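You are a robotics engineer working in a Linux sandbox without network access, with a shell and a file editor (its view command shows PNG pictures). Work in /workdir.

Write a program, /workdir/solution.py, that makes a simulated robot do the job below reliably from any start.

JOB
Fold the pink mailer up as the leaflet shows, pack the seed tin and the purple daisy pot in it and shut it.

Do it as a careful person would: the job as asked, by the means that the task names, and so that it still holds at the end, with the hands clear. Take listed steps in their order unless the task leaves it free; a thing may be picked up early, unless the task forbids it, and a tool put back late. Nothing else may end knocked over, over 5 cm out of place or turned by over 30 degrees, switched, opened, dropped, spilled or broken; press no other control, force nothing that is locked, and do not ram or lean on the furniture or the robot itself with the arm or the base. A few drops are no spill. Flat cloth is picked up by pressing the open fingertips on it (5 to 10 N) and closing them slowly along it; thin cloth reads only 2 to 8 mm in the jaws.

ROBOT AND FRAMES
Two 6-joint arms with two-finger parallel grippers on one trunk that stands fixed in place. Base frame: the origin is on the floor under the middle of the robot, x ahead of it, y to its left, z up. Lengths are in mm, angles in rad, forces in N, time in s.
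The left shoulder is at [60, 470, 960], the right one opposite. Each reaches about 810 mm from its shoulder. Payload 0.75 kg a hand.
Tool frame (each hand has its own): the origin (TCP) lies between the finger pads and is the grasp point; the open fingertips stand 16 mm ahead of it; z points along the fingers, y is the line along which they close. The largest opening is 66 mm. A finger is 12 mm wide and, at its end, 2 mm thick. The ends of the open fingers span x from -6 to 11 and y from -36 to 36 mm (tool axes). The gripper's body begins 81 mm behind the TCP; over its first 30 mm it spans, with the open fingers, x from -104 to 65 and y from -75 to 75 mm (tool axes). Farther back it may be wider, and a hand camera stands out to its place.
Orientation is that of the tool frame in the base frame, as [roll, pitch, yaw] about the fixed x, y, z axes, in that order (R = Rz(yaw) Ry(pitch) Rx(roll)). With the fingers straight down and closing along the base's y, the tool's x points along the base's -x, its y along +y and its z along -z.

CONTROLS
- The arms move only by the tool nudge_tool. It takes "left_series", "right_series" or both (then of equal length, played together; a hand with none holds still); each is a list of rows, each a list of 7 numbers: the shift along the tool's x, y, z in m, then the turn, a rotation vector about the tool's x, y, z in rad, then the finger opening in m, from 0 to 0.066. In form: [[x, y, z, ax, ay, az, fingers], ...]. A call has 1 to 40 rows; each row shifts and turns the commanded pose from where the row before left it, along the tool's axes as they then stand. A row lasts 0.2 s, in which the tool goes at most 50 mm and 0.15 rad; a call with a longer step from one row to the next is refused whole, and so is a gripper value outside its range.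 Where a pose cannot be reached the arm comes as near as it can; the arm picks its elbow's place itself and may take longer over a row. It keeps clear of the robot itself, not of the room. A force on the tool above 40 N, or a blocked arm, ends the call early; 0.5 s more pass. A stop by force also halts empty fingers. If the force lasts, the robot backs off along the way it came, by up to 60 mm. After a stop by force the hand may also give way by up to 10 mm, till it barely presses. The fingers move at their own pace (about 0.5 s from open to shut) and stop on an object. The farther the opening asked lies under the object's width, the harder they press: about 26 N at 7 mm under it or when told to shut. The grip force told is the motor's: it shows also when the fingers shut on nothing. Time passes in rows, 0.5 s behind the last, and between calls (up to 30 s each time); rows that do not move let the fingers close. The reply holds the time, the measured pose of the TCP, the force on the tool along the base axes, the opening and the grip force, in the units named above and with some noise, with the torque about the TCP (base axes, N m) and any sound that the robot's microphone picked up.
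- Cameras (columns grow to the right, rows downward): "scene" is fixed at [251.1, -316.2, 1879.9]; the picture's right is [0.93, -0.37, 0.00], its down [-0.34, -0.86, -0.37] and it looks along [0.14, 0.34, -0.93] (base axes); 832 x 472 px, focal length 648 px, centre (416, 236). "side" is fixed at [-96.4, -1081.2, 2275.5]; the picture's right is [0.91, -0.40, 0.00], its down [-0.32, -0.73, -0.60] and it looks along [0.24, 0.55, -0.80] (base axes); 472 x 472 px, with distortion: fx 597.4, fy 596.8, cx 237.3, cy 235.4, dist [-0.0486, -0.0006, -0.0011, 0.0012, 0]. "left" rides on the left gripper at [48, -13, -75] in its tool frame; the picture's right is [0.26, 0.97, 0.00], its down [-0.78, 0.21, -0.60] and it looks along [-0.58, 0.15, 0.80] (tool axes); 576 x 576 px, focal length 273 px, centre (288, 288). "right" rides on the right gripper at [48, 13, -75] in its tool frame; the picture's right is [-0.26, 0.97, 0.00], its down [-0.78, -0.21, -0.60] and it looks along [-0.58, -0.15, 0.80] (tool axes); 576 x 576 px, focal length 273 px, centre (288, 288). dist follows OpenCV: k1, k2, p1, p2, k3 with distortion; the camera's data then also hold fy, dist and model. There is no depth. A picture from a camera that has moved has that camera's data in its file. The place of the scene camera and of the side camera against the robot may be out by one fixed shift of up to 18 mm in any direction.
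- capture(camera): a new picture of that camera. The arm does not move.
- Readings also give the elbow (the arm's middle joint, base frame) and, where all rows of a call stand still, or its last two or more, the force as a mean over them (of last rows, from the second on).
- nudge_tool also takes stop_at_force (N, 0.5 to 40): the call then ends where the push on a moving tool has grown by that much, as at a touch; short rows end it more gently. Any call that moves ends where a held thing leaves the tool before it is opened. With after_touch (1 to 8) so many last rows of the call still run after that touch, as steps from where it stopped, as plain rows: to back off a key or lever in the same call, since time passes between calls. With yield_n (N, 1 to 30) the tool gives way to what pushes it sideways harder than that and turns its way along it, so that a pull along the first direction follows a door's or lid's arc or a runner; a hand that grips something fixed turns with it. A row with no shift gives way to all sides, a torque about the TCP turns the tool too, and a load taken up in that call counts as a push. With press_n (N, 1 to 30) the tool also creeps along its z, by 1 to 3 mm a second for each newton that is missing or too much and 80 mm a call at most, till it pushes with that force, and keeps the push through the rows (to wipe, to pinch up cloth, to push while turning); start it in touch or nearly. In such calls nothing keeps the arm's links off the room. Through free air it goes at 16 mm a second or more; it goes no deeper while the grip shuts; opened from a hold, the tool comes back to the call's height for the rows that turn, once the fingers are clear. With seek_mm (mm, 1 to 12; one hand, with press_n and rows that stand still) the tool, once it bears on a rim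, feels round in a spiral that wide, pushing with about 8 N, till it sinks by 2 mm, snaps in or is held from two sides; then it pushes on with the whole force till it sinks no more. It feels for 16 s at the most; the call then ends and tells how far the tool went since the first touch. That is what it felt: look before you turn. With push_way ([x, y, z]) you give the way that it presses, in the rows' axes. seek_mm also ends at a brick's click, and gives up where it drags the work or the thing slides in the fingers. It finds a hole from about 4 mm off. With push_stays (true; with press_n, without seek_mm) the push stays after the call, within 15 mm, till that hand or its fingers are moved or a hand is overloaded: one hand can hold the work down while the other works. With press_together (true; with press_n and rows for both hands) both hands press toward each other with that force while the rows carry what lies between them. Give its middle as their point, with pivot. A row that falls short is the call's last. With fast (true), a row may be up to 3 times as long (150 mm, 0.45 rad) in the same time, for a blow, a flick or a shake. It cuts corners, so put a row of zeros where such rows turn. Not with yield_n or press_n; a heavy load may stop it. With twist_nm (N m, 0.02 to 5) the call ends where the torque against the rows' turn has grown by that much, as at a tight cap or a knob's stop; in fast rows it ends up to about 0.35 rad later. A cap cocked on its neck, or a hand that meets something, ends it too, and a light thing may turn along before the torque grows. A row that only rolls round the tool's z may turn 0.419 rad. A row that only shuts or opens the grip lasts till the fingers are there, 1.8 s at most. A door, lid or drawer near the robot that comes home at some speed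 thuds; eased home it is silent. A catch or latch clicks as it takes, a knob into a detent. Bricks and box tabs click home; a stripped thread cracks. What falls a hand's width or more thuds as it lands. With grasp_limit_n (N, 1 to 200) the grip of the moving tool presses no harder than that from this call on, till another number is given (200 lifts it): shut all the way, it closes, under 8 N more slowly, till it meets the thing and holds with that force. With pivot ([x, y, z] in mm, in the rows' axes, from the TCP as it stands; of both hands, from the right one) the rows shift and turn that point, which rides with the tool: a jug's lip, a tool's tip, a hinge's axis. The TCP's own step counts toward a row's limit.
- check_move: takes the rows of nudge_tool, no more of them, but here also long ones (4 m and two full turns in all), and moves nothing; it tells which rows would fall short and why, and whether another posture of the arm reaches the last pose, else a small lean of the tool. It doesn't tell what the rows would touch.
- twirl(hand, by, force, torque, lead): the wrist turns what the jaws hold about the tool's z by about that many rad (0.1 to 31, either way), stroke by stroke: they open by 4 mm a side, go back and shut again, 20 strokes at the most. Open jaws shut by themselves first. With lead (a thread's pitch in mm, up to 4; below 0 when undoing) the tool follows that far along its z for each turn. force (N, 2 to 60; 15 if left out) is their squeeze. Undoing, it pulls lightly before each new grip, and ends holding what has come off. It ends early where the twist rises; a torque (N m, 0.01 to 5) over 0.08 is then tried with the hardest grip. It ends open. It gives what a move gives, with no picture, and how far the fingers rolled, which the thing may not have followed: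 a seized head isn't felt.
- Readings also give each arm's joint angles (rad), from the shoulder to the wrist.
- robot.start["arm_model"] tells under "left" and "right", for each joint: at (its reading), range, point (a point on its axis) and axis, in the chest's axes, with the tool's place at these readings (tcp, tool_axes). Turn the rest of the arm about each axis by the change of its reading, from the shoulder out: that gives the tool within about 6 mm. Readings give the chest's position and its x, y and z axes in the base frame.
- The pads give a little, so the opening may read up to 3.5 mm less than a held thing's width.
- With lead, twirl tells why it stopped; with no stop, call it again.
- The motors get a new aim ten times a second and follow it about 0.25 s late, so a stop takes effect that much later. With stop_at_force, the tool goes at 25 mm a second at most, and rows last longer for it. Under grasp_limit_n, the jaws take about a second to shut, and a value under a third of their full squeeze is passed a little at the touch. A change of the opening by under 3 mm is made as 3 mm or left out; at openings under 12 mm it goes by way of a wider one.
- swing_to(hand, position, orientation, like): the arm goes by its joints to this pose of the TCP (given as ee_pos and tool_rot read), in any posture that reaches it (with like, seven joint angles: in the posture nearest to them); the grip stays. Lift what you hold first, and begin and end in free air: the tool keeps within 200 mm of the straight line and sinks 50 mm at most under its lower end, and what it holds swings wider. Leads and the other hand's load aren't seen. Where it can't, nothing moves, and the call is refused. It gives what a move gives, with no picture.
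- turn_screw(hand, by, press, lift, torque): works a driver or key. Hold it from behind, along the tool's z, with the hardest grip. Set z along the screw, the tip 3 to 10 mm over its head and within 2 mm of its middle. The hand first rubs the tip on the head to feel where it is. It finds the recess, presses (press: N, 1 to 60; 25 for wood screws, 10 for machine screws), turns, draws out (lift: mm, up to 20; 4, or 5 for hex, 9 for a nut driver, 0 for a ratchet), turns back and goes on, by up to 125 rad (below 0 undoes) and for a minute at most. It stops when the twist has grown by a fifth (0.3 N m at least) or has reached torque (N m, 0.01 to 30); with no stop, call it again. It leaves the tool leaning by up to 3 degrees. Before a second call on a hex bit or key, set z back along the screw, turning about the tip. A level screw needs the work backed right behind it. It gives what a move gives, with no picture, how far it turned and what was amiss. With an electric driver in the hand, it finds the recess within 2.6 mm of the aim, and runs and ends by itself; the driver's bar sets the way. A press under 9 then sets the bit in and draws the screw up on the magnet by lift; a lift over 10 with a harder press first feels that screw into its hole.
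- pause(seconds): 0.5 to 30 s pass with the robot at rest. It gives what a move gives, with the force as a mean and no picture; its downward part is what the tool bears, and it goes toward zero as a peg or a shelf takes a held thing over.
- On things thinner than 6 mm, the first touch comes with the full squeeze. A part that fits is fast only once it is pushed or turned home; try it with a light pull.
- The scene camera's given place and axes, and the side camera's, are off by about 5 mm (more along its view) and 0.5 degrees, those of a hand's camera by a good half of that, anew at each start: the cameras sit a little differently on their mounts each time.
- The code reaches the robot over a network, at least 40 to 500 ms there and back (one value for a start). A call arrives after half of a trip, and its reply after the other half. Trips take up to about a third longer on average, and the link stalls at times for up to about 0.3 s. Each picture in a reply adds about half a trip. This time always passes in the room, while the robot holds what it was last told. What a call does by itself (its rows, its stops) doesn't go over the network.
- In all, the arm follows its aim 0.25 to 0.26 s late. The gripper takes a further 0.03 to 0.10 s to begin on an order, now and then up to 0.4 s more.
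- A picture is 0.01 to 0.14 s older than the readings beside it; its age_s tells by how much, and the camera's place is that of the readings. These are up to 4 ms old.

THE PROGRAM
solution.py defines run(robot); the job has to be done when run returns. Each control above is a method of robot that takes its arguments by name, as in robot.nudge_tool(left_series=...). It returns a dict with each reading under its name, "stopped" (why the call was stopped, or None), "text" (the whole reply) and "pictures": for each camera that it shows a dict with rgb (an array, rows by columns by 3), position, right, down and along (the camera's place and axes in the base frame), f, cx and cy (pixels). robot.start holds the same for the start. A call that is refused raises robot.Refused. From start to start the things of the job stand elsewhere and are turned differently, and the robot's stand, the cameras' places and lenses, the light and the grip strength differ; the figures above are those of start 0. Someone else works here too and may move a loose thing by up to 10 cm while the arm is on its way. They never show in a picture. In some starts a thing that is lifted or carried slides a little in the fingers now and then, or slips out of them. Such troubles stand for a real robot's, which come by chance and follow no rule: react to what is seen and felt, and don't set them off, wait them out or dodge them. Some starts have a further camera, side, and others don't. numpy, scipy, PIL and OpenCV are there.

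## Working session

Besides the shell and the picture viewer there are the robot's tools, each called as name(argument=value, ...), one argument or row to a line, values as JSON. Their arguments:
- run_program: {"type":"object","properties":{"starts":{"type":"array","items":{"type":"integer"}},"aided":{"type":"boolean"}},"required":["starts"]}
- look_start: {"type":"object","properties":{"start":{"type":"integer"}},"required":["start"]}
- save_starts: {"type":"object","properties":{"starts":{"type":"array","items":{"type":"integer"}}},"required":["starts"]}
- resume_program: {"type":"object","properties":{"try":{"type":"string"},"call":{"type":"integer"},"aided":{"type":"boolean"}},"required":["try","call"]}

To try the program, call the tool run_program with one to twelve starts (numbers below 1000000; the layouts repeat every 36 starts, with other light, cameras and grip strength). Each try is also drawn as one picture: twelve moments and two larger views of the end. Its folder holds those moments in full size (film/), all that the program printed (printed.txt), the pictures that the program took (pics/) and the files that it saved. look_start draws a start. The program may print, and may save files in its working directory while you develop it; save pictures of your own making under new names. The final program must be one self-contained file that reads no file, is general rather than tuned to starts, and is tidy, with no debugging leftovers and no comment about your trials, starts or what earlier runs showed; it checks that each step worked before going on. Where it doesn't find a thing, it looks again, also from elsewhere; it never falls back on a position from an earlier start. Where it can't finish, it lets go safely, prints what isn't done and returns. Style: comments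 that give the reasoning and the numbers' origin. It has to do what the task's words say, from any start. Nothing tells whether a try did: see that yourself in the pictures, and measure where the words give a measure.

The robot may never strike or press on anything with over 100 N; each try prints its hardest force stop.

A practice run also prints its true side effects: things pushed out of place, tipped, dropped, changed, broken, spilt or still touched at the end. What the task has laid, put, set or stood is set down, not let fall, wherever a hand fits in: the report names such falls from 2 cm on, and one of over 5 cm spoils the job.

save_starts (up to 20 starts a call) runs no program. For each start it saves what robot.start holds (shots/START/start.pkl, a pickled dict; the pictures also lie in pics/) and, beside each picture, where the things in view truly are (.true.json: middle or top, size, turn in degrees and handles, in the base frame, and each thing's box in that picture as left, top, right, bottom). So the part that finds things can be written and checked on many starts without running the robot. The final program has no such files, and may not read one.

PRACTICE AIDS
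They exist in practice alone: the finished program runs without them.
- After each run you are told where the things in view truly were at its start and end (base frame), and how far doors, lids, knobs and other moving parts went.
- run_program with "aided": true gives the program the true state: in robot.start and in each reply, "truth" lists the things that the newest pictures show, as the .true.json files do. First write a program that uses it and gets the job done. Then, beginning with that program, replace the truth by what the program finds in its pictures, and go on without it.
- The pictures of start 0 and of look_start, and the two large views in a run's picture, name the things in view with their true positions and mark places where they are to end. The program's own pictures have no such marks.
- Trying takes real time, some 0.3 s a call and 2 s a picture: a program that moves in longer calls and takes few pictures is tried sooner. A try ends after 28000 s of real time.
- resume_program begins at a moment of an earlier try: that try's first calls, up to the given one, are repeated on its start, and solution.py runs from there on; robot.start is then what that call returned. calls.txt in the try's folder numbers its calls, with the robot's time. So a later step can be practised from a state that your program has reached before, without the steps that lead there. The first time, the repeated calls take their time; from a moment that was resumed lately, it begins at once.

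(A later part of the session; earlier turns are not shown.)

```bash
cd /workdir; sed -n 560,997p src/5_job.py
```

```text
        self.press(RIGHT, 'flat floor', vec(4, -50, 5), pointing(76, 38), 18, HEEL, 24)

        def at(back, wing=None):
            return wing_grip(LEFT, back, np.interp(back, [30, 90], [0, -3]),
                             np.interp(back, [0, 90], [38, 10]) if wing is None else wing, 15, (178, 110))

        first = at(self.angles['back'], max(self.angles['left wing'], 38 - self.angles['back']))
        first.width = 40
        way = [at(a) for a in [*range(int(self.angles['back']) + 5, 98, 4), 90, 80, 70, 60, 50, 42]]
        self.grip(LEFT, 'lid wing', first, way)
        self.move({LEFT: way})
        self.back_off(LEFT, 55, 34)
        self.release(RIGHT)
        self.angles.update({'back': 40, 'left wing': 24})
        self.look('back', 'left wing')

    def bend_front(self):
        """No finger gets under the flat front wall. So it is held down while the rest of the
        mailer is swung up about its crease, by the lid wing."""
        self.press(RIGHT, 'front wall', vec(-85, -30, 5), pointing(66, 41), 16, HEEL, 22, (-18, -50, 60))
        now, crease = self.angles['back'], vec(-54, 0, CARD / 2)

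        def at(a):
            goal, swing = wing_grip(LEFT, np.interp(a, [0, 30], [now, 46]), 0, 15, 25, (182, 110)), turn((0, -np.radians(a), 0))
            return Goal(crease + swing @ (goal.point - crease), swing @ goal.axes, PAD)

        way = [at(a) for a in (*range(7, 64, 7), 54, 44, 34, 24, 16, 8, 0)]
        self.grip(LEFT, 'lid wing', wing_grip(LEFT, now, self.angles['lid'], self.angles['left wing'], 25, (182, 110), 44), way)
        self.move({LEFT: way[:-4]})
        self.release(RIGHT)
        self.move({LEFT: way[-4:]})
        self.back_off(LEFT, 55, 34)
        self.angles['front'] = 27
        self.look('front', 'back', 'left wing', moved=15)

    def overfold_back(self):
        """A crease springs back to about six tenths of how far it was bent, so the wall has to go
        to some 145 degrees to stay upright. The left hand takes it as far as the platform
        lets it; then a finger of the right hand presses it on down."""
        self.hold_side(RIGHT)

        def at(back, down=0):
            return wing_grip(LEFT, back, np.interp(back, [44, 90, 160], [0, -7, -10]),
                             np.interp(back, [44, 90, 130], [25, 10, -3]), 32, (185, 110), down=down)

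        def finger(back, down=0, off=4):
            return Goal(on_panel('back', {'back': back}, 110, -55, -off), pointing(119, 45, -60), TIP, 0, -down * UP)

        now = self.angles['back']
        first = wing_grip(LEFT, now, self.angles['lid'], self.angles['left wing'], 32, (185, 110), 44)
        way = [at(a, np.interp(a, [44, 70, 128], [0, 4, 6])) for a in np.linspace(now, 130, 18)[1:]]
        self.grip(LEFT, 'lid wing', first, [*way, at(150)])
        self.move({LEFT: way})
        self.angles.update({'back': 128, 'lid': -4, 'left wing': -3})
        self.release(RIGHT)
        self.travel(RIGHT, finger(128, off=35), [finger(128), finger(165)])
        self.move({RIGHT: finger(128, 3)}, step=6)
        self.move({LEFT: [at(136, 5), at(143, 3), at(150, 2)],
                   RIGHT: [finger(138, 6), finger(146, 8), finger(154, 10)]}, step=6)
        self.back_off(LEFT, 55, 30)
        self.move({RIGHT: finger(162, 16)}, step=6, rest=2)
        self.move({RIGHT: [finger(a, (a - 100) / 10) for a in range(160, 99, -10)]
                   + [finger(88), Goal(finger(88).point + (22, -25, 15))]})
        self.angles.update({'back': 83, 'lid': 0, 'left wing': 8, 'left back ear': -12, 'right back ear': -12})
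        self.look('back', 'lid', 'left wing', 'left back ear', 'right back ear', moved=20)

    def overfold_front(self):
        """A finger under the raised edge stands the wall up and presses it on over the floor.
        It works near the holding hand, so that the push does not turn the mailer."""
        self.hold_side(RIGHT)
        now = self.angles['front']
        depth = min(15, 64.2 * sin(now) - 2)

        def at(a, force=0, off=1.4):
            width, axes = np.interp(a, [90, 120, 150], [66, 40, 28]), pointing(0, np.interp(a, [90, 150], [80, 66]), -90)
            if a < 80:
                point = on_panel('front', {'front': a}, -118.2, -62, -off) + depth * axes[:, 2]
            else:
                point = on_panel('front', {'front': a}, -118.2 + depth, -62, -off)
            return Goal(point, axes, pad_tip(1, width), width, force * (vec(cos(a), 0, -sin(a)) if a < 90 else -UP))

        first = at(now, 2)
        self.travel(LEFT, Goal(first.point + (-12, 0, 50), first.axes, first.tip, OPEN), [first, at(150)])
        self.move({LEFT: Goal(first.point + (-12, 0, 0))}, free=True)
        self.settle(LEFT)
        self.move({LEFT: [first] + [at(a, 4) for a in np.arange(now + 4, 61, 7)]}, step=5)
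        self.move({LEFT: [at(a, force) for a, force in ((70, 3), (79, 2)) if a > now]
                   + [at(a, (a - 90) / 9) for a in range(90, 141, 10)]})
        self.move({LEFT: at(156, 12)}, step=5, rest=2)
        self.move({LEFT: [at(a, (a - 90) / 9) for a in range(140, 89, -10)] + [at(79, 0, 8), Goal((-80, -62, 95))]})
        self.angles['front'] = 74
        self.look('front')

    # ------------------------------------------------------------ ears and side walls

    def squeeze(self, hand, flap, along, reach):
        """Folds a flap that is already well bent flat onto its panel, so that it stays at a right
        angle. One finger swings it round while the other waits behind the panel; then the jaws
        shut on both layers, which read 4 to 7 mm."""
        Q, t = panel_poses({**self.angles, flap: 0})[flap]
        crease, inside, axis = Q @ vec(along, PANELS[flap][1][1], 0) + t, Q[:, 2], Q @ vec(*PANELS[flap][2], 0)
        out = np.cross(inside, axis)
        fingers = -cos(26) * out - sin(26) * np.sign(axis[2]) * axis
        pad = 1 if axes_of(fingers, inside)[2, 0] < 0 else -1
        axes = axes_of(fingers, pad * inside)

        def at(a, force=0, off=2.4):
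            onward = cos(a) * inside - sin(a) * out
            point = crease + reach * (cos(a) * out + sin(a) * inside) - off * onward
            width = (point - crease) @ inside + np.interp(a, [110, 135], [10, 2.5]) if a >= 90 else reach + 11
            return Goal(point, axes, pad_tip(pad, width), width, force * onward)

        now = min(self.angles[flap], 85)
        first = at(now, off=14)
        way = [at(a, force) for a, force in (*zip(np.linspace(now, 90, 4), (0, 1, 1.5, 1.5)),
                                             (105, 1.5), (120, 1), (132, 0), (144, 0), (154, 0))]
        self.travel(hand, Goal(first.point - 35 * fingers, axes, first.tip, first.width), way)
        self.move({hand: first}, free=True)
        self.settle(hand)
        self.move({hand: way})
        self.move({hand: Goal(width=0, tip=TIP)}, rest=3)
        caught = 3.2 < self.arms.arm[hand].opening < 12
        self.move({hand: [at(a) for a in (150, 135, 120, 100, 90)] + [at(90, off=25)]})
        self.back_off(hand, 35)
        self.angles[flap] = 96
        if caught:
            self.done.add(flap)

    def fold_ear(self, hand, wall):
        """The shut fingertips sweep the ear inward, close to the floor where the wall gives least."""
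        self.hold_floor(OTHER[hand])
        ear, end = f'{hand} {wall} ear', 1 if wall == 'back' else -1

        def at(a, off=4):
            point = on_panel(ear, {**self.angles, ear: a}, 66 * end, 122 * SIDE[hand], -off)
            point[2] = max(point[2], 12)
            return Goal(point, sided_axes(hand, -90 - end * np.interp(a, [0, 110], [16, -5]), 40), TIP, 0)

        now = self.angles[ear]
        if now < 45:
            first, way = at(now, 22), [at(a) for a in (10, 25, 45, 70, 95, 120) if a > now]
            self.travel(hand, Goal(first.point + sided(hand, 0, 25, 15), first.axes, TIP, 0), way)
            self.move({hand: first}, free=True)
            self.settle(hand)
            self.move({hand: way}, step=6)
            self.move({hand: [at(100), at(80), at(60), at(45), at(45, 14)]})
            self.back_off(hand, 40)
            self.angles[ear] = 58
        self.squeeze(hand, ear, 84 * end, 24)
        self.look(ear, wall)

    def swing_lid(self, *stations):
        """Takes the lid by its left wing through these angles of back wall, lid and wing."""
        self.hold_front(RIGHT)
        chain = ('back', 'lid', 'left wing')
        way = [wing_grip(LEFT, *angles, 20, (165, 100)) for angles in stations]
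        self.grip(LEFT, 'lid wing', wing_grip(LEFT, *map(self.angles.get, chain), 20, (165, 100), 45), way)
        self.move({LEFT: way})
        self.back_off(LEFT, 55, 45)
        self.angles.update(zip(chain, stations[-1]))
        self.look(*chain, high=True)

    def stand_back(self):
        """Folding the ears has pushed the back wall outward. If it leans by ten degrees, its
        ears' corners rise so far that the side wall cannot close over them."""
        self.swing_lid((88, 0, -14), (94, 2, -14), (96, 8, -3), (91, 2, -3), (87, 0, -3))

    def lean_lid(self):
        """Bends the lid back a little, out of the way of the hand that packs."""
        self.swing_lid((90, -8, -3), (90, -22, -3), (90, -34, -3), (89, -20, -3), (89, -8, -3))
        self.done.add('lean')

    def fold_side(self, hand):
        """Stands the outer wall up and rolls the inner wall over the ears, down into its slots."""
        holder, s = OTHER[hand], SIDE[hand]
        if not self.side_stands(holder):
            self.stand_back()
        self.eyes.locked.update(name for name in CREASES if name.endswith('ear'))
        self.hold_front(holder)
        chain = [f'{hand} {part}' for part in ('outer', 'top', 'inner')]

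        def under(a):
            """The shut fingers under the flap's end, which they raise to this angle."""
            axes, pad = wall_jaws(hand, 38)
            slant, depth = max(a, 60), np.interp(a, [60, 88], [34, 50])
            return Goal(sided(hand, SIDE_U, 83.4 + 135.5 * cos(a) - depth * cos(slant) + 3 * sin(slant),
                              1.4 + 135.5 * sin(a) - depth * sin(slant) - 3 * cos(slant)),
                        axes @ yawed(-s * np.radians(np.interp(a, [24, 88], [102, 80]))), pad_tip(pad, 0), 0)

        def on_inner(outer, top, inner, along, dip, off=2.0, clear=0, roll=0):
            """One finger on the inner wall; the other, once the jaws open, stands `clear` of the upright outer wall."""
            axes, pad = wall_jaws(hand, dip)
            point = on_panel(chain[2], dict(zip(chain, (outer, top, inner))), SIDE_U, (155.1 + along) * s, -off)
            width = 0 if roll else (85.3 + clear - s * point[1]) / sin(dip)
            return Goal(point, axes @ yawed(-s * np.radians(roll)), pad_tip(pad, width), width)

        def on_outer(a, off=2.0):
            """A wall that has sprung open again: one finger behind its ridge, the other over the inner wall."""
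            (axes, pad), width = wall_jaws(hand, np.interp(a, [60, 89], [68, 72])), np.interp(a, [70, 89], [OPEN, 52])
            point = on_panel(chain[0], {chain[0]: a}, SIDE_U, 148.2 * s, -off) + 14 * axes[:, 2]
            return Goal(point, axes, pad_tip(-pad, width), width)

        over = [on_inner(*x) for x in ((91, 15, 8, 13, 44, 4.5, 0, 70), (91, 35, 8, 13, 56, 4.5, 0, 45),
                                       (91, 55, 8, 13, 68, 3.5, 0, 20), (91, 70, 8, 14, 74, 3, 10),
                                       (91, 82, 10, 16, 76, 2.4, 12), (91, 80, 30, 22, 82, 2.4, 11))]
        down = [on_inner(*x) for x in ((91, 80, 50, 33, 88, 2, 6), (90, 82, 58, 46, 90, 2, 1), (90, 84, 64, 58, 90))]
        # The finger rises as it pushes the inner wall home, which eases the tabs over the floor.
        home = [on_inner(90, *x, 90, 1.4) for x in ((82, 78, 57), (76, 91, 54), (68, 105, 51), (64, 117, 48))]
        outer, top, inner = (self.angles[name] for name in chain)
        if top + inner > 60:
            first, way = on_outer(outer, 7), [on_outer(a) for a in np.linspace(outer, 89, 5)]
            self.travel(hand, Goal(first.point - 50 * first.axes[:, 2], first.axes, first.tip, first.width), way + down + home)
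            self.move({hand: [first, *way]}, step=8)
        else:
            way = [under(a) for a in (24, 30, 36, 44, 52, 60, 68, 76, 82, 88)]
            self.travel(hand, Goal(sided(hand, SIDE_U, 240, 35), way[0].axes, way[0].tip, 0), way + over + down + home)
            self.move({hand: Goal(sided(hand, SIDE_U, 232, 14))}, free=True)
            self.settle(hand)
            # The holding hand tips the mailer about its far edge, which lifts the flap off the table.
            grip, axes = self.arms.aimed_tip(holder), self.arms.aim(holder)[1]
            edge, tipped = sided(holder, 0, 83.4, 0), turn((s * np.radians(10), 0, 0))
            self.move({holder: Goal(edge + tipped @ (grip - edge), tipped @ axes, push=(0, 0, 0))}, step=6)
            self.move({hand: [Goal(sided(hand, SIDE_U, 203, 14)), way[0]]}, step=8)
            self.move({holder: [Goal(grip, axes), Goal(push=-14 * UP)], hand: way[1:3]}, step=6)
            self.angles.update(zip(chain, (27, 10, 9)))
            self.eyes.look(['scene'], chain, 6)
            self.move({hand: way[3:]})
            self.move({hand: over}, step=6)
        self.move({hand: down}, step=6)
        self.arms.clicks = 0
        self.move({hand: home}, step=3)
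        for grip in (10, 13, 13):
            if self.arms.clicks < 2:
                # Squeezed home, then lightly pinched, the inner wall is drawn down into its slots by the sliding fingers.
                if grip > 10:
                    self.move({hand: Goal(width=14)}, rest=2)
                    self.move({hand: Goal((*self.arms.tip(hand)[:2], 25))}, step=8)
                self.move({hand: Goal(width=0, tip=TIP)}, rest=3, grasp_limit_n=200)
                self.move({hand: [Goal(push=-2 * grip * UP), Goal(self.arms.aimed_tip(hand) - 6 * UP)]},
                          step=2, rest=2, grasp_limit_n=grip)
                self.move({hand: Goal(self.arms.tip(hand) - 2 * UP, push=(0, 0, 0))})
        self.move({hand: Goal(width=24, tip=TIP)}, rest=3, grasp_limit_n=200)
        self.back_off(hand, 85)
        if self.arms.clicks >= 2:
            self.done.add(chain[2])
        self.angles.update(zip(chain, SIDE_WALL_SHAPES[-1]))
        self.angles.update({f'{hand} front ear': 90, f'{hand} back ear': 90})
        self.look(*chain, 'back')

    def latch_side(self, hand):
        """A wall that stands but has not clicked rests on its tabs; a push on its ridge sends them home."""
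        self.arms.clicks = 0
        for along in (0, 25, -25):
            if not self.arms.clicks:
                self.bear_down(hand, 'ridge', *on_ridge(hand, along, 26))
                self.release(hand)
        self.done.add(hand + ' inner')
        self.look()

    def side_stands(self, hand):
        """Once its tabs are home a wall is upright; the cameras may then still read it as leaning by some degrees."""
        return self.angles[hand + ' outer'] > (72 if hand + ' inner' in self.done else 82)

    # ------------------------------------------------------------ packing and shutting

    def fetch_out(self, name):
        """Parks a thing that has got too near the box to be packed from there. Where the hand
        does not fit in at all, the box is first drawn aside by more than half the hand's width."""
        try:
            self.park(name, TIGHT)
        except NoGrasp:
            self.hold_front(LEFT, WORK_PLACE + (0, 130))
            self.park(name, TIGHT)
        # A small table may have no better spot. So the box will lie as far off as the arm still
        # reaches into it, and the next grasp may be a tight one.
        self.place = WORK_PLACE + (0, 20)
        self.done.add('fetch ' + name)

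    def pack(self, name):
        """The thing is carried round the lid's wing and in over the side wall."""
        _, _, low, dip, heading, place = THINGS[name]
        end, axes = vec(*place, CARD + low), pointing(heading, dip, 180)

        def way_for(point, _):
            return [Goal(point + 46 * UP), Goal((point[0], min(point[1], -235), 46 + low)), Goal((-30, -225, 46 + low), axes),
                    Goal((-30, -190, 80 + low)), Goal((-30, end[1], 80 + low)), Goal(end + (-8, 0, 76)), Goal(end)]

        self.let_go()
        try:
            self.locate(name)
            if self.packed(name):
                del self.things[name]
                return
            way = self.pick(name, [(dip, 180, 10, -50)], way_for, TIGHT if 'fetch ' + name in self.done else 3)
        except NoGrasp:
            return self.fetch_out(name)
        self.carry(name, way[:2])
        if not self.eyes.look(['scene', LEFT], (), 15):
            raise Trouble('the box is not where it was')
        self.carry(name, way[2:-1])
        self.set_down(name, end, vec(-12, 0, 95))
        del self.things[name]
        self.look()

    def bend_tuck(self):
        self.hold_ridge(RIGHT)

        def at(tuck, lid=-6, width=None):
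            Q, t = panel_poses({'back': 90, 'lid': lid, 'tuck': tuck})['tuck']
            return Goal(Q @ vec(262, 57, 0) + t, Q @ pointing(-112, 0, -90), PAD, width)

        now = self.angles['tuck']
        way = [at(a) for a in (*np.arange(now, 130, 15), 138, 120, 105, 90, 75)]
        self.grip(LEFT, 'tuck flap', at(now, self.angles['lid'] + self.angles['back'] - 90, 50), way, 45)
        self.move({LEFT: way})
        self.back_off(LEFT, 55, 36)
        self.angles.update({'tuck': 68, 'lid': -7})
        self.look('tuck', 'lid', high=True)

    def bend_wing(self, hand):
        """The lid gives way to a push, so the wing is first rolled round in loose jaws."""
        self.hold_ridge(OTHER[hand])
        wing = hand + ' wing'

        def at(a, width=None, back=0):
            Q, t = panel_poses({**self.angles, wing: a})[wing]
            fingers = Q @ sided(hand, -sin(14), -cos(14), 0)
            axes = min((axes_of(fingers, k * Q[:, 2]) for k in (1, -1)), key=lambda R: R[2, 0])
            return Goal(Q @ sided(hand, 172, 92, 0) + t - back * fingers, axes, TIP, width)

        now = self.angles[wing]
        way = [at(a) for a in (*np.linspace(now, 106, 9), 93, 80, 66, 53)]
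        self.travel(hand, at(now, 40, 60), way)
        self.move({hand: at(now, 40)}, free=True)
        self.move({hand: Goal(width=6)}, rest=2)
        self.move({hand: way})
        self.back_off(hand, 55, 30)
        self.angles[wing] = 45
        self.look(wing, 'lid', high=True)

    def fold_wing(self, hand):
        """This pushes sideways high up, and would tip the box over a finger on its ridge."""
        self.hold_front(OTHER[hand])
        self.squeeze(hand, hand + ' wing', 155, 33)
        self.look(hand + ' wing', 'lid', high=True)

    def shut_lid(self, hand=RIGHT):
        """The open jaws straddle the corner of lid and tuck. They hold the tuck bent in so far
        that it passes inside the front wall, which takes 108 degrees, and carry the lid down."""
        self.hold_ridge(OTHER[hand])
        s = SIDE[hand]

        def straddle(lid, tuck, along, dip, gap=0, force=0):
            ahead, across = vec(cos(dip), 0, -sin(dip)), vec(sin(dip), 0, cos(dip))
            axes, pad = axes_of(cos(28) * ahead - vec(0, s * sin(28), 0), across), -1
            if axes[1, 0] * s < 0:
                axes, pad = axes @ yawed(np.pi), 1
            angles = {'back': 90, 'lid': lid, 'tuck': tuck}
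            point = on_panel('tuck', angles, 223.7 + along, 24 * s, -3)
            top = np.array([on_panel('lid', angles, u, 0, -2.5) for u in range(225, 170, -2)]) - point
            width = min(OPEN, (top[top @ ahead <= max(0, top[0] @ ahead)] @ across).max() + gap)
            return Goal(point, axes, pad_tip(pad, width), width, -force * vec(cos(lid), 0, sin(lid)))

        now, tuck = self.angles['lid'] + self.angles['back'] - 90, self.angles['tuck']
        way = [straddle(*x) for x in ((now, tuck, 30, 80, 14), (now + 2, 100, 30, 80, 14), (now + 4, 126, 30, 80, 10))]
        way += [straddle(lid, np.interp(lid, [57, 72], [132, 118]), np.interp(lid, [10, 57, 72], [28, 22, 16]),
                         np.interp(lid, [10, 72], [80, 64]), 0, 1.5)
                for lid in (10, 22, 34, 46, 57, 65, 72) if lid > now + 4]
        last = way[-1]
        upper_finger = pad_tip(-np.sign(last.tip[1]), 52)
        press = [Goal(on_panel('lid', {'back': 90, 'lid': lid}, 203, 24 * s, -3), last.axes, upper_finger, 52, -force * UP)
                 for lid, force in ((72, 1), (80, 2), (86, 3), (90, 4), (90, 10))]
        self.travel(hand, Goal(way[0].point + 30 * UP, way[0].axes, way[0].tip, way[0].width), way + press)
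        self.settle(hand)
        self.move({hand: way}, step=8)
        self.move({hand: press[0]}, step=5)
        self.release(OTHER[hand])
        self.move({hand: press[1:]}, step=5, rest=2)
        self.move({hand: [Goal(push=(0, 0, 0)), Goal(press[-1].point + 60 * UP)]})
        self.angles.update({'lid': 90, 'tuck': 89})
        self.look('lid', 'tuck', free=True)

    # ------------------------------------------------------------ all of it

    def plan(self):
        """Each part of the job in the leaflet's order: its name, the test that it is done, and the step that does it."""
        angles, done = self.angles, self.done
        yield 'find the mailer', lambda: 'survey' in done, self.survey
        for name in THINGS:
            yield f'find the {name}', lambda: name in self.things, self.locate, name
        for name in sorted(THINGS, key=lambda name: -self.things[name][0]):
            yield f'move the {name} aside', lambda: self.parked(name), self.park, name, TIGHT
        self.place, self.leeway = self.flat_place(), 1.5
        yield 'prise up a lid wing', lambda: angles['left wing'] > 24, self.prise_wing
        yield 'raise the back wall', lambda: angles['back'] > 26, self.raise_back
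        self.place, self.leeway = WORK_PLACE, 1
        yield 'bend the front wall', lambda: angles['front'] > 16, self.bend_front
        yield 'fold the back wall', lambda: angles['back'] > 74, self.overfold_back
        yield 'fold the front wall', lambda: angles['front'] > 64, self.overfold_front
        self.leeway = 1.25
        for hand in SIDE:
            for wall in ('back', 'front'):
                ear = f'{hand} {wall} ear'
                yield f'fold the {ear}', lambda: ear in done and angles[ear] > 80, self.fold_ear, hand, wall
        self.leeway = 1.6
        for hand in SIDE:
            yield f'fold the {hand} side wall', lambda: self.side_stands(hand), self.fold_side, hand
            yield f'latch the {hand} side wall', lambda: hand + ' inner' in done, self.latch_side, hand
            chain = [f'{hand} {part}' for part in ('outer', 'top', 'inner')]
            self.eyes.locked.update(chain)
            angles.update(zip(chain, SIDE_WALL_SHAPES[-1]))
            yield 'lean the lid back', lambda: 'lean' in done, self.lean_lid
        self.eyes.locked.update(('front', 'back'))
        angles.update(front=90, back=90)
        for name in THINGS:
            yield f'pack the {name}', lambda: name not in self.things, self.pack, name
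        self.place = WORK_PLACE
        yield 'bend the tuck flap', lambda: angles['tuck'] > 55, self.bend_tuck
        for hand in SIDE:
            yield f'bend the {hand} lid wing', lambda: angles[hand + ' wing'] > 35, self.bend_wing, hand
        for hand in SIDE:
            yield f'fold the {hand} lid wing', lambda: angles[hand + ' wing'] > 84, self.fold_wing, hand
        yield 'shut the lid', lambda: angles['lid'] + angles['back'] > 176, self.shut_lid


def run(robot):
    job = Job(robot)
    try:
        for part in job.plan():
            job.until(*part)
    except Unfinished as what:
        print(f'Not done: could not {what}, nor do what comes after it.')
        try:
            job.recover()
        except Trouble as trouble:
            print(f'The hands may not be clear: {trouble}')
    else:
        print('The mailer is folded, packed and shut.')
```

```bash
cd /workdir; cat src/3_arm.py
```

```text
# ---------------------------------------------------------------- moving the arms

# Points of the hand in tool axes. The fingertips end 16 mm ahead of the TCP and
# their middle is 2.5 mm off its x.
TIP = vec(2.5, 0, 15.5)
HEEL = vec(6.5, 0, 16)          # the edge of the fingertips that meets the card when the hand leans
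ON_CARD = 4.2                   # its height over the table when it does
OPEN = 66.0
# Joint stiffness in N m/rad, from how far the command must lead to give a push.
STIFFNESS = vec(68, 330, 290, 30, 70, 20)
# The hand as balls (x, y, z, radius) in tool axes: fingers, rail, body and both cameras.
OPEN_HAND = np.array([(2, y * s, z, r) for s in (-1, 1)
                      for y, z, r in ((34, 10, 7), (40, -12, 15), (44, -45, 26), (56, -82, 26))]
                     + [(0, 0, -110, 48), (0, 0, -180, 48), (42, 0, -82, 26), (-62, 0, -108, 32), (-103, 0, -108, 32)], float)
HAND_BALLS = np.vstack([OPEN_HAND, (2, 0, 10, 7), (2, 0, -15, 18), (0, 0, -50, 30)])     # the fingers may also be shut


class Leaflet:
    """The leaflet on its stand: 420 mm wide and 290 mm high, leaning back from its foot by 30 degrees."""

    def __init__(self, foot, heading, half_width=210):
        self.foot, self.axes, self.half_width = vec(*foot, TABLE), yawed(np.radians(heading)), half_width

    def gap(self, points):
        behind, along, height = np.moveaxis((points - self.foot) @ self.axes, -1, 0)
        return np.max([height * sin(30) - behind * cos(30), abs(along) - self.half_width, height - 290], 0)


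def platform_gap(points):
    """The robot's own platform lies behind x = 175 and below z = 840."""
    return np.maximum(points[:, 0] - 175, points[:, 2] - 840)


def arm_balls(hand, q):
    """Hand and forearm as balls in the base frame."""
    p, R, points, _ = chain(hand, q)
    return np.vstack([np.c_[HAND_BALLS[:, :3] @ R.T + p, HAND_BALLS[:, 3]],
                      np.c_[np.linspace(points[3], points[2], 6), np.full(6, 45)]])


class Trouble(Exception):
    """A step did not go as it should."""


class FellShort(Trouble):
    """An arm did not get to a pose, though nothing was in its way."""


def pad_tip(y, width=OPEN):
    """The inner edge of the fingertip on the tool's +y (1) or -y (-1) side."""
    return TIP + vec(0, y * width / 2, 0)


class Goal:
    """Where a point of the hand is to be. What is left out stays as it was."""

    def __init__(self, point=None, axes=None, tip=None, width=None, push=None):
        self.point, self.axes, self.tip, self.width, self.push = point, axes, tip, width, push


def joint_lag(hand, q):
    """Middle and half width (rad) of the band by which each joint trails its command:
    gravity droops the shoulder and elbow, and friction grows with their load."""
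    p, R, points, axes = chain(hand, q)
    weights = (((points[1] + points[2]) / 2, 7.8, 1), ((points[2] + points[3]) / 2, 6.9, 2),
               (points[3] + 90 * R[:, 2], 9.8, 5))
    load = np.zeros(6)
    for place, newtons, last in weights:
        arms = place - points[:last + 1]
        load[:last + 1] += newtons / 1000 * (arms[:, 0] * axes[:last + 1, 1] - arms[:, 1] * axes[:last + 1, 0])
    middle = -load * vec(0, 2.7, 2.0, 9, 9, 0)
    half = vec(2.4, 2.0, 2.0, 3.5, 4.0, 3.0) + abs(load) * vec(0, 1.7, 1.7, 0, 0, 0)
    return middle / 1000, half / 1000


class Arm:
    """One arm: what it reads, what it was told, and where it is meant to be."""

    def __init__(self, hand, reading):
        self.hand = hand
        self.offset = np.zeros(6)       # true joint angles less their readings
        self.seat = seat_of(hand, np.zeros(5))
        self.trim = np.zeros((2, 6))    # lag beyond the model, going down and going up
        self.tip = TIP
        self.sure = False               # whether the commanded pose is known exactly
        self.read(reading)
        self.width = float(np.clip(self.opening, 0, OPEN))
        self.start_from(self.measured)

    def read(self, reading):
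        h = self.hand
        p = np.array(reading[h + '_ee_pos'], float)
        R = Rotation.from_euler('xyz', reading[h + '_tool_rot']).as_matrix()
        q = np.delete(np.array(reading[h + '_joint angles'], float), 2)
        for _ in range(2):              # the pose reading is steadier than the joint readings
            at, axes_now, points, axes = chain(h, q)
            J = np.hstack([np.cross(axes, at - points) / 200, axes])
            q = q + np.linalg.solve(J @ J.T + 1e-3 * np.eye(6), J @ np.r_[(p - at) / 200, turn_of(R @ axes_now.T)])
        self.measured, self.q = (p, R), q
        self.opening = reading[h + '_width']
        self.force = np.array(reading[h + '_contact_force'], float)

    def start_from(self, commanded):
        self.commanded = commanded
        self.q_told = nearest_posture(self.hand, *commanded, self.q)
        self.aim = self.q + self.offset
        self.way = np.zeros(6)
        self.push = np.zeros(3)

    def recalibrate(self, offset, seat):
        self.aim, self.offset, self.seat = self.aim + offset - self.offset, offset, seat

    def pose(self):
        return seated(self.hand, self.q + self.offset, self.seat)

    def command_for(self, q, width, push):
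        """The pose to command so that the true joints come to q, pushing with this force."""
        self.way = np.clip(self.way + (q - self.aim) / 0.0007, -1, 1)
        middle, half = joint_lag(self.hand, q)
        p, R, points, axes = chain(self.hand, q)
        torque = np.cross(axes, p + R @ self.tip - points) @ push / 1000
        up = (self.way + 1) / 2
        lead = middle + half * self.way + torque / STIFFNESS + up * self.trim[1] + (1 - up) * self.trim[0]
        self.q_told = np.clip(q - self.offset + lead, *(JOINT_RANGE + (0.003, -0.003)).T)
        self.aim, self.width, self.push = q, width, push
        return (*forward(self.hand, self.q_told), width)

    def learn(self, q_before):
        """After a move through free air, a joint that moved shows its real lag."""
        middle, half = joint_lag(self.hand, self.q)
        for j in range(6):
            if abs(self.way[j]) == 1 and (self.q[j] - q_before[j]) * self.way[j] > 0.001:
                side = int(self.way[j] > 0)
                extra = self.q_told[j] - self.q[j] - middle[j] - half[j] * self.way[j]
                self.trim[side, j] += 0.6 * (np.clip(extra, -0.012, 0.012) - self.trim[side, j])


class Arms:
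    """Moves both hands in the mailer's frame: origin under the middle of its floor,
    u toward the lid, v to the left, z up from the table."""

    def __init__(self, robot):
        self.robot = robot
        self.arm = {h: Arm(h, robot.start) for h in SIDE}
        self.axes, self.origin = np.eye(3), vec(0, 0, TABLE)
        self.clicks = 0
        self.obstacles = lambda: np.zeros((0, 4))
        self.leaflet = Leaflet((540, 0), 0, np.inf)     # till it is found, the hands keep off all the table's far side

    def take(self, reply):
        for arm in self.arm.values():
            arm.read(reply)
        self.clicks += reply['text'].count('click')
        return reply

    def reframe(self, origin, axes):
        self.origin, self.axes = origin, axes

    def to_base(self, p, R):
        return self.origin + self.axes @ p, self.axes @ R

    def from_base(self, p, R):
        return self.axes.T @ (p - self.origin), self.axes.T @ R

    def to_arm(self, hand, p, R):
        (Q, t), (p, R) = self.arm[hand].seat, self.to_base(p, R)
        return Q.T @ (p - t), Q.T @ R

    def pose(self, hand):
        return self.from_base(*self.arm[hand].pose())

    def aim(self, hand):
        return self.from_base(*seated(hand, self.arm[hand].aim, self.arm[hand].seat))

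    def tip(self, hand):
        p, R = self.pose(hand)
        return p + R @ self.arm[hand].tip

    def aimed_tip(self, hand):
        p, R = self.aim(hand)
        return p + R @ self.arm[hand].tip

    def miss(self, hand):
        """How far the working point of the hand is from where it is meant to be."""
        return self.tip(hand) - self.aimed_tip(hand)

    def exerted(self, hand):
        """The force on the work: what was asked, and what the joints add by trailing their aim."""
        arm = self.arm[hand]
        p, R, points, axes = chain(hand, arm.aim)
        rates = np.cross(axes, p + R @ arm.tip - points) @ self.axes
        return self.axes.T @ arm.push - np.linalg.solve(rates.T @ (rates / STIFFNESS[:, None]) / 1000, self.miss(hand))

    def gap(self, tip, axes, things=None):
        """How far an open hand would be from all obstacles with its fingertips at this pose."""
        p, R = self.to_base(tip - axes @ TIP, axes)
        things, X = self.obstacles() if things is None else things, OPEN_HAND[:, :3] @ R.T + p
        gaps = np.c_[cdist(X, things[:, :3]) - things[:, 3], platform_gap(X), self.leaflet.gap(X)]
        return (gaps - OPEN_HAND[:, 3:]).min()

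    def gap_along(self, goals, things):
        """The least gap on the straight way through these goals."""
        gaps, axes = [], goals[0].axes
        for a, b in zip(goals, goals[1:]):
            before, axes = axes, axes if b.axes is None else b.axes
            for t in np.linspace(0, 1, int(np.linalg.norm(vec(*b.point) - a.point) / 30) + 2):
                point = (1 - t) * vec(*a.point) + t * vec(*b.point)
                gaps.append(self.gap(point, before @ turn(t * turn_of(before.T @ axes)), things))
        return min(gaps)

    def clearance(self, hand):
        p, R = self.pose(hand)
        return min(self.gap(p + R @ TIP, R), (p + R @ TIP)[2] - 20)

    def resync(self, hand):
        """Rows are steps from the commanded pose, which a stop resets to a pose that is only
        roughly known. Commanding the present pose outright makes it known again."""
        arm = self.arm[hand]
        if not arm.sure:
            p, R = arm.commanded
            try:
                self.take(self.robot.swing_to(hand=hand, position=p.tolist(), like=np.insert(arm.q, 2, 0).tolist(),
                                              orientation=Rotation.from_matrix(R).as_euler('xyz').tolist()))
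                arm.sure = True
            except self.robot.Refused:
                pass

    def stations(self, hand, goals):
        """TCP, axes, opening and push at the start and at each goal."""
        arm = self.arm[hand]
        out = [(*self.aim(hand), arm.width, self.axes.T @ arm.push)]
        for g in goals:
            p, R, width, push = out[-1]
            point = p + R @ (arm.tip if g.tip is None else g.tip) if g.point is None else vec(*g.point)
            arm.tip = arm.tip if g.tip is None else g.tip
            R = R if g.axes is None else g.axes
            out.append((point - R @ arm.tip, R, width if g.width is None else g.width,
                        push if g.push is None else vec(*g.push)))
        return out

    def move(self, goals, step=25.0, free=False, rest=0, **options):
        """Straight lines through the goals of one or both hands, `step` mm a row."""
        goals = {h: g if isinstance(g, list) else [g] for h, g in goals.items()}
        count = max(map(len, goals.values()))
        ways = {h: self.stations(h, g + [Goal()] * (count - len(g))) for h, g in goals.items()}
        tracks = {h: [] for h in ways}
        for i in range(count):
            n = 1
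            for way in ways.values():
                (p0, R0, _, f0), (p1, R1, _, f1) = way[i:i + 2]
                n = max(n, np.linalg.norm(p1 - p0) / step, np.linalg.norm(turn_of(R0.T @ R1)) / 0.1,
                        np.linalg.norm(f1 - f0) / 5)
            n = int(np.ceil(n - 1e-6))
            for h, way in ways.items():
                (p0, R0, w0, f0), (p1, R1, w1, f1) = way[i:i + 2]
                for t in np.arange(1, n + 1) / n:
                    near = tracks[h][-1][0] if tracks[h] else self.arm[h].aim
                    q = nearest_posture(h, *self.to_arm(h, p0 + t * (p1 - p0), R0 @ turn(t * turn_of(R0.T @ R1))), near)
                    if q is None or not in_range(q - self.arm[h].offset, 0.015):
                        raise Trouble(f'the {h} arm cannot reach that pose')
                    tracks[h].append((q, w0 + t * (w1 - w0), self.axes @ (f0 + t * (f1 - f0))))
        return self.play(tracks, free, rest, **options)

    def posture_for(self, hand, goals):
        """Of the wrist's two postures for the first goal, the one from which all the goals
        are reached clear of the end stops; if both are, the nearer one."""
        arm, tip = self.arm[hand], self.arm[hand].tip
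        poses = [self.to_arm(hand, p, R) for p, R, _, _ in self.stations(hand, goals)[1:]]
        arm.tip = tip
        options = []
        for first in postures(hand, *poses[0]):
            q, room = first, 0.25
            for pose in poses:
                q = nearest_posture(hand, *pose, q)
                if q is None:
                    raise Trouble(f'that is too far for the {hand} arm')
                room = min(room, (q - arm.offset - JOINT_RANGE[:, 0]).min(), (JOINT_RANGE[:, 1] - q + arm.offset).min())
            if room > 0.03:
                options.append((abs(first - arm.aim).sum() - 40 * room, first))
        if not options:
            raise Trouble(f'the {hand} arm would run into its end stops')
        return min(options, key=lambda o: o[0])[1]

    def route(self, hand, end):
        """A clear way to these joint angles. The wrist goes in straight lines while its own
        joints turn evenly, which passes their straight posture without a whirl. Where the
        direct way is blocked, the wrist first draws back and comes in from a like place."""
        arm, s = self.arm[hand], SIDE[hand]
        other, things = arm_balls(OTHER[hand], self.arm[OTHER[hand]].aim), self.obstacles()

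        def gaps(q):
            balls = arm_balls(hand, q)
            X, radius = balls[:, :3], balls[:, 3]
            to_balls = [(cdist(X, o[:, :3]) - o[:, 3]).min(1) for o in (other, things)]
            return (np.array([X[:, 2] - TABLE, platform_gap(X), self.leaflet.gap(X), *to_balls]) - radius).min(1)

        wanted = np.minimum(vec(20, 10, 20, 25, 20), np.minimum(gaps(arm.aim), gaps(end)) - 2)

        def leg(a, b):
            count = int(max(np.linalg.norm(b[:3] - a[:3]) / 25, abs(b[3:] - a[3:]).max() / 0.13)) + 1
            track = []
            for k in range(1, count + 1):
                at = a + (b - a) * k / count
                q = reach_to(hand, at[:3])
                if q is None or not in_range(np.r_[q, 0, 0, 0] - arm.offset, 0.01) or (gaps(np.r_[q, at[3:]]) < wanted).any():
                    return None
                track.append(np.r_[q, at[3:]])
            return track

        first, last = (np.r_[chain(hand, q)[2][3], q[3:]] for q in (arm.aim, end))
        detours = [vec(x, s * y, z, 0, 0, 0) for x, y, z in (
            (0, 0, 0), (0, 0, 60), (0, 70, 30), (-60, 0, 60), (0, 0, 130), (-40, 90, 100), (-110, 30, 120),
            (0, 170, 60), (-40, 30, 220), (-90, 200, 180))]
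        outs = [(first + d, leg(first, first + d)) for d in detours]
        ins = [(last + d, leg(last + d, last)) for d in detours]
        pairs = [(a, b) for a in outs for b in ins if a[1] and b[1]]
        pairs.sort(key=lambda p: len(p[0][1]) + len(p[1][1]) + np.linalg.norm((p[0][0] - p[1][0])[:3]) / 25)
        for (a, out), (b, back) in pairs:
            across = leg(a, b)
            if across:
                return out + across + back
        raise Trouble(f'no clear way for the {hand} arm')

    def travel(self, hand, goal, then=()):
        """Through free air to a goal, arriving in a posture that suits the goals after it."""
        for last in (False, True):
            track = self.route(hand, self.posture_for(hand, [goal, *then]))
            width = self.stations(hand, [goal])[1][2]
            try:
                return self.play({hand: [(q, width, np.zeros(3)) for q in track]}, True)
            except FellShort:
                if last:
                    raise
                self.resync(hand)

    def play(self, tracks, free=False, rest=0, **options):
        """Sends the tracks as rows. A call also ends where a panel slips from between the jaws,
        or at a jolt on a hand that only holds still. Both are harmless: the arms then go on."""
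        before = {h: self.arm[h].q for h in tracks}
        todo = [{h: self.arm[h].command_for(*s) for h, s in zip(tracks, stations)} for stations in zip(*tracks.values())]
        todo += todo[-1:] * rest
        harmless, stops = ['left the tool', *[f'({h} hand)' for h in SIDE if h not in tracks]], 0
        while todo:
            series, done = self.rows_for(todo)
            reply = self.take(self.robot.nudge_tool(**series, **options))
            if not reply['stopped'] and 'approached as far' not in reply['text']:
                todo = todo[done[-1] + 1:]
            elif any(words in (reply['stopped'] or '') for words in harmless) and stops < 6:
                stops += 1 if 'left the tool' in reply['stopped'] else 3
                row = re.search(r'row (\d+)', reply['stopped'])
                held = {h: (*arm.commanded, arm.width) for h, arm in self.arm.items()}
                todo = [{**held, **stage} for stage in todo[done[int(row[1]) - 1 if row else -1]:]]
                for h, arm in self.arm.items():
                    arm.commanded, arm.sure = todo[0][h][:2], False
                    self.resync(h)
                    if not arm.sure:
                        arm.commanded = arm.measured
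            else:
                for h in SIDE if reply['stopped'] else tracks:
                    self.arm[h].start_from(self.arm[h].measured)
                    self.arm[h].sure = False
                raise Trouble(reply['stopped']) if reply['stopped'] else FellShort('an arm fell short of its pose')
        for h in tracks:
            arm = self.arm[h]
            if abs(arm.aim[3] - arm.offset[3] - arm.q[3]) > 0.6:
                # Passing its straight posture, the wrist has come out the other way round.
                arm.aim = nearest_posture(h, *forward(h, arm.aim), arm.q + arm.offset)
            elif free and np.linalg.norm(self.miss(h)) > 10:
                # No lag is this large: the robot has changed the commanded pose, or the hand has met something.
                arm.sure = False
                self.resync(h)
                if np.linalg.norm(self.miss(h)) > 12:
                    arm.trim[:] = 0
                    raise Trouble(f'something holds up the {h} hand')
            elif free and arm.sure:
                arm.learn(before[h])
        return reply

    def rows_for(self, stages):
        """The rows of one call, and the stage that each belongs to. A call has at most 40
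        rows, and none may shift the tool by over 50 mm or turn it by over 0.15 rad."""
        series, done = {h + '_series': [] for h in stages[0]}, []
        for i, stage in enumerate(stages):
            steps = {}
            for h, (p, R, width) in stage.items():
                p0, R0 = self.arm[h].commanded
                steps[h] = (R0.T @ (p - p0) / 1000, turn_of(R0.T @ R), float(width) / 1000)
            n = int(max(max(np.linalg.norm(d) / 0.048, np.linalg.norm(a) / 0.145) for d, a, _ in steps.values())) + 1
            if len(done) + n > 40:
                break
            done += [i] * n
            for h, (d, a, width) in steps.items():
                series[h + '_series'] += [[*(d @ turn(a * k / n) / n).tolist(), *(a / n).tolist(), width] for k in range(n)]
                self.arm[h].commanded = stage[h][:2]
        return series, done

    def settle(self, *hands, within=0.8):
        """Takes out what is left of the lag; only for hands in free air."""
        for _ in range(3):
            off = [h for h in hands if np.linalg.norm(self.miss(h)) > within]
            if not off:
                break
            for h in off:
                arm = self.arm[h]
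                error = arm.aim - arm.q - arm.offset
                arm.way = np.where(abs(error) > 0.0008, np.sign(error), arm.way)
            self.move({h: Goal() for h in off}, free=True)
```

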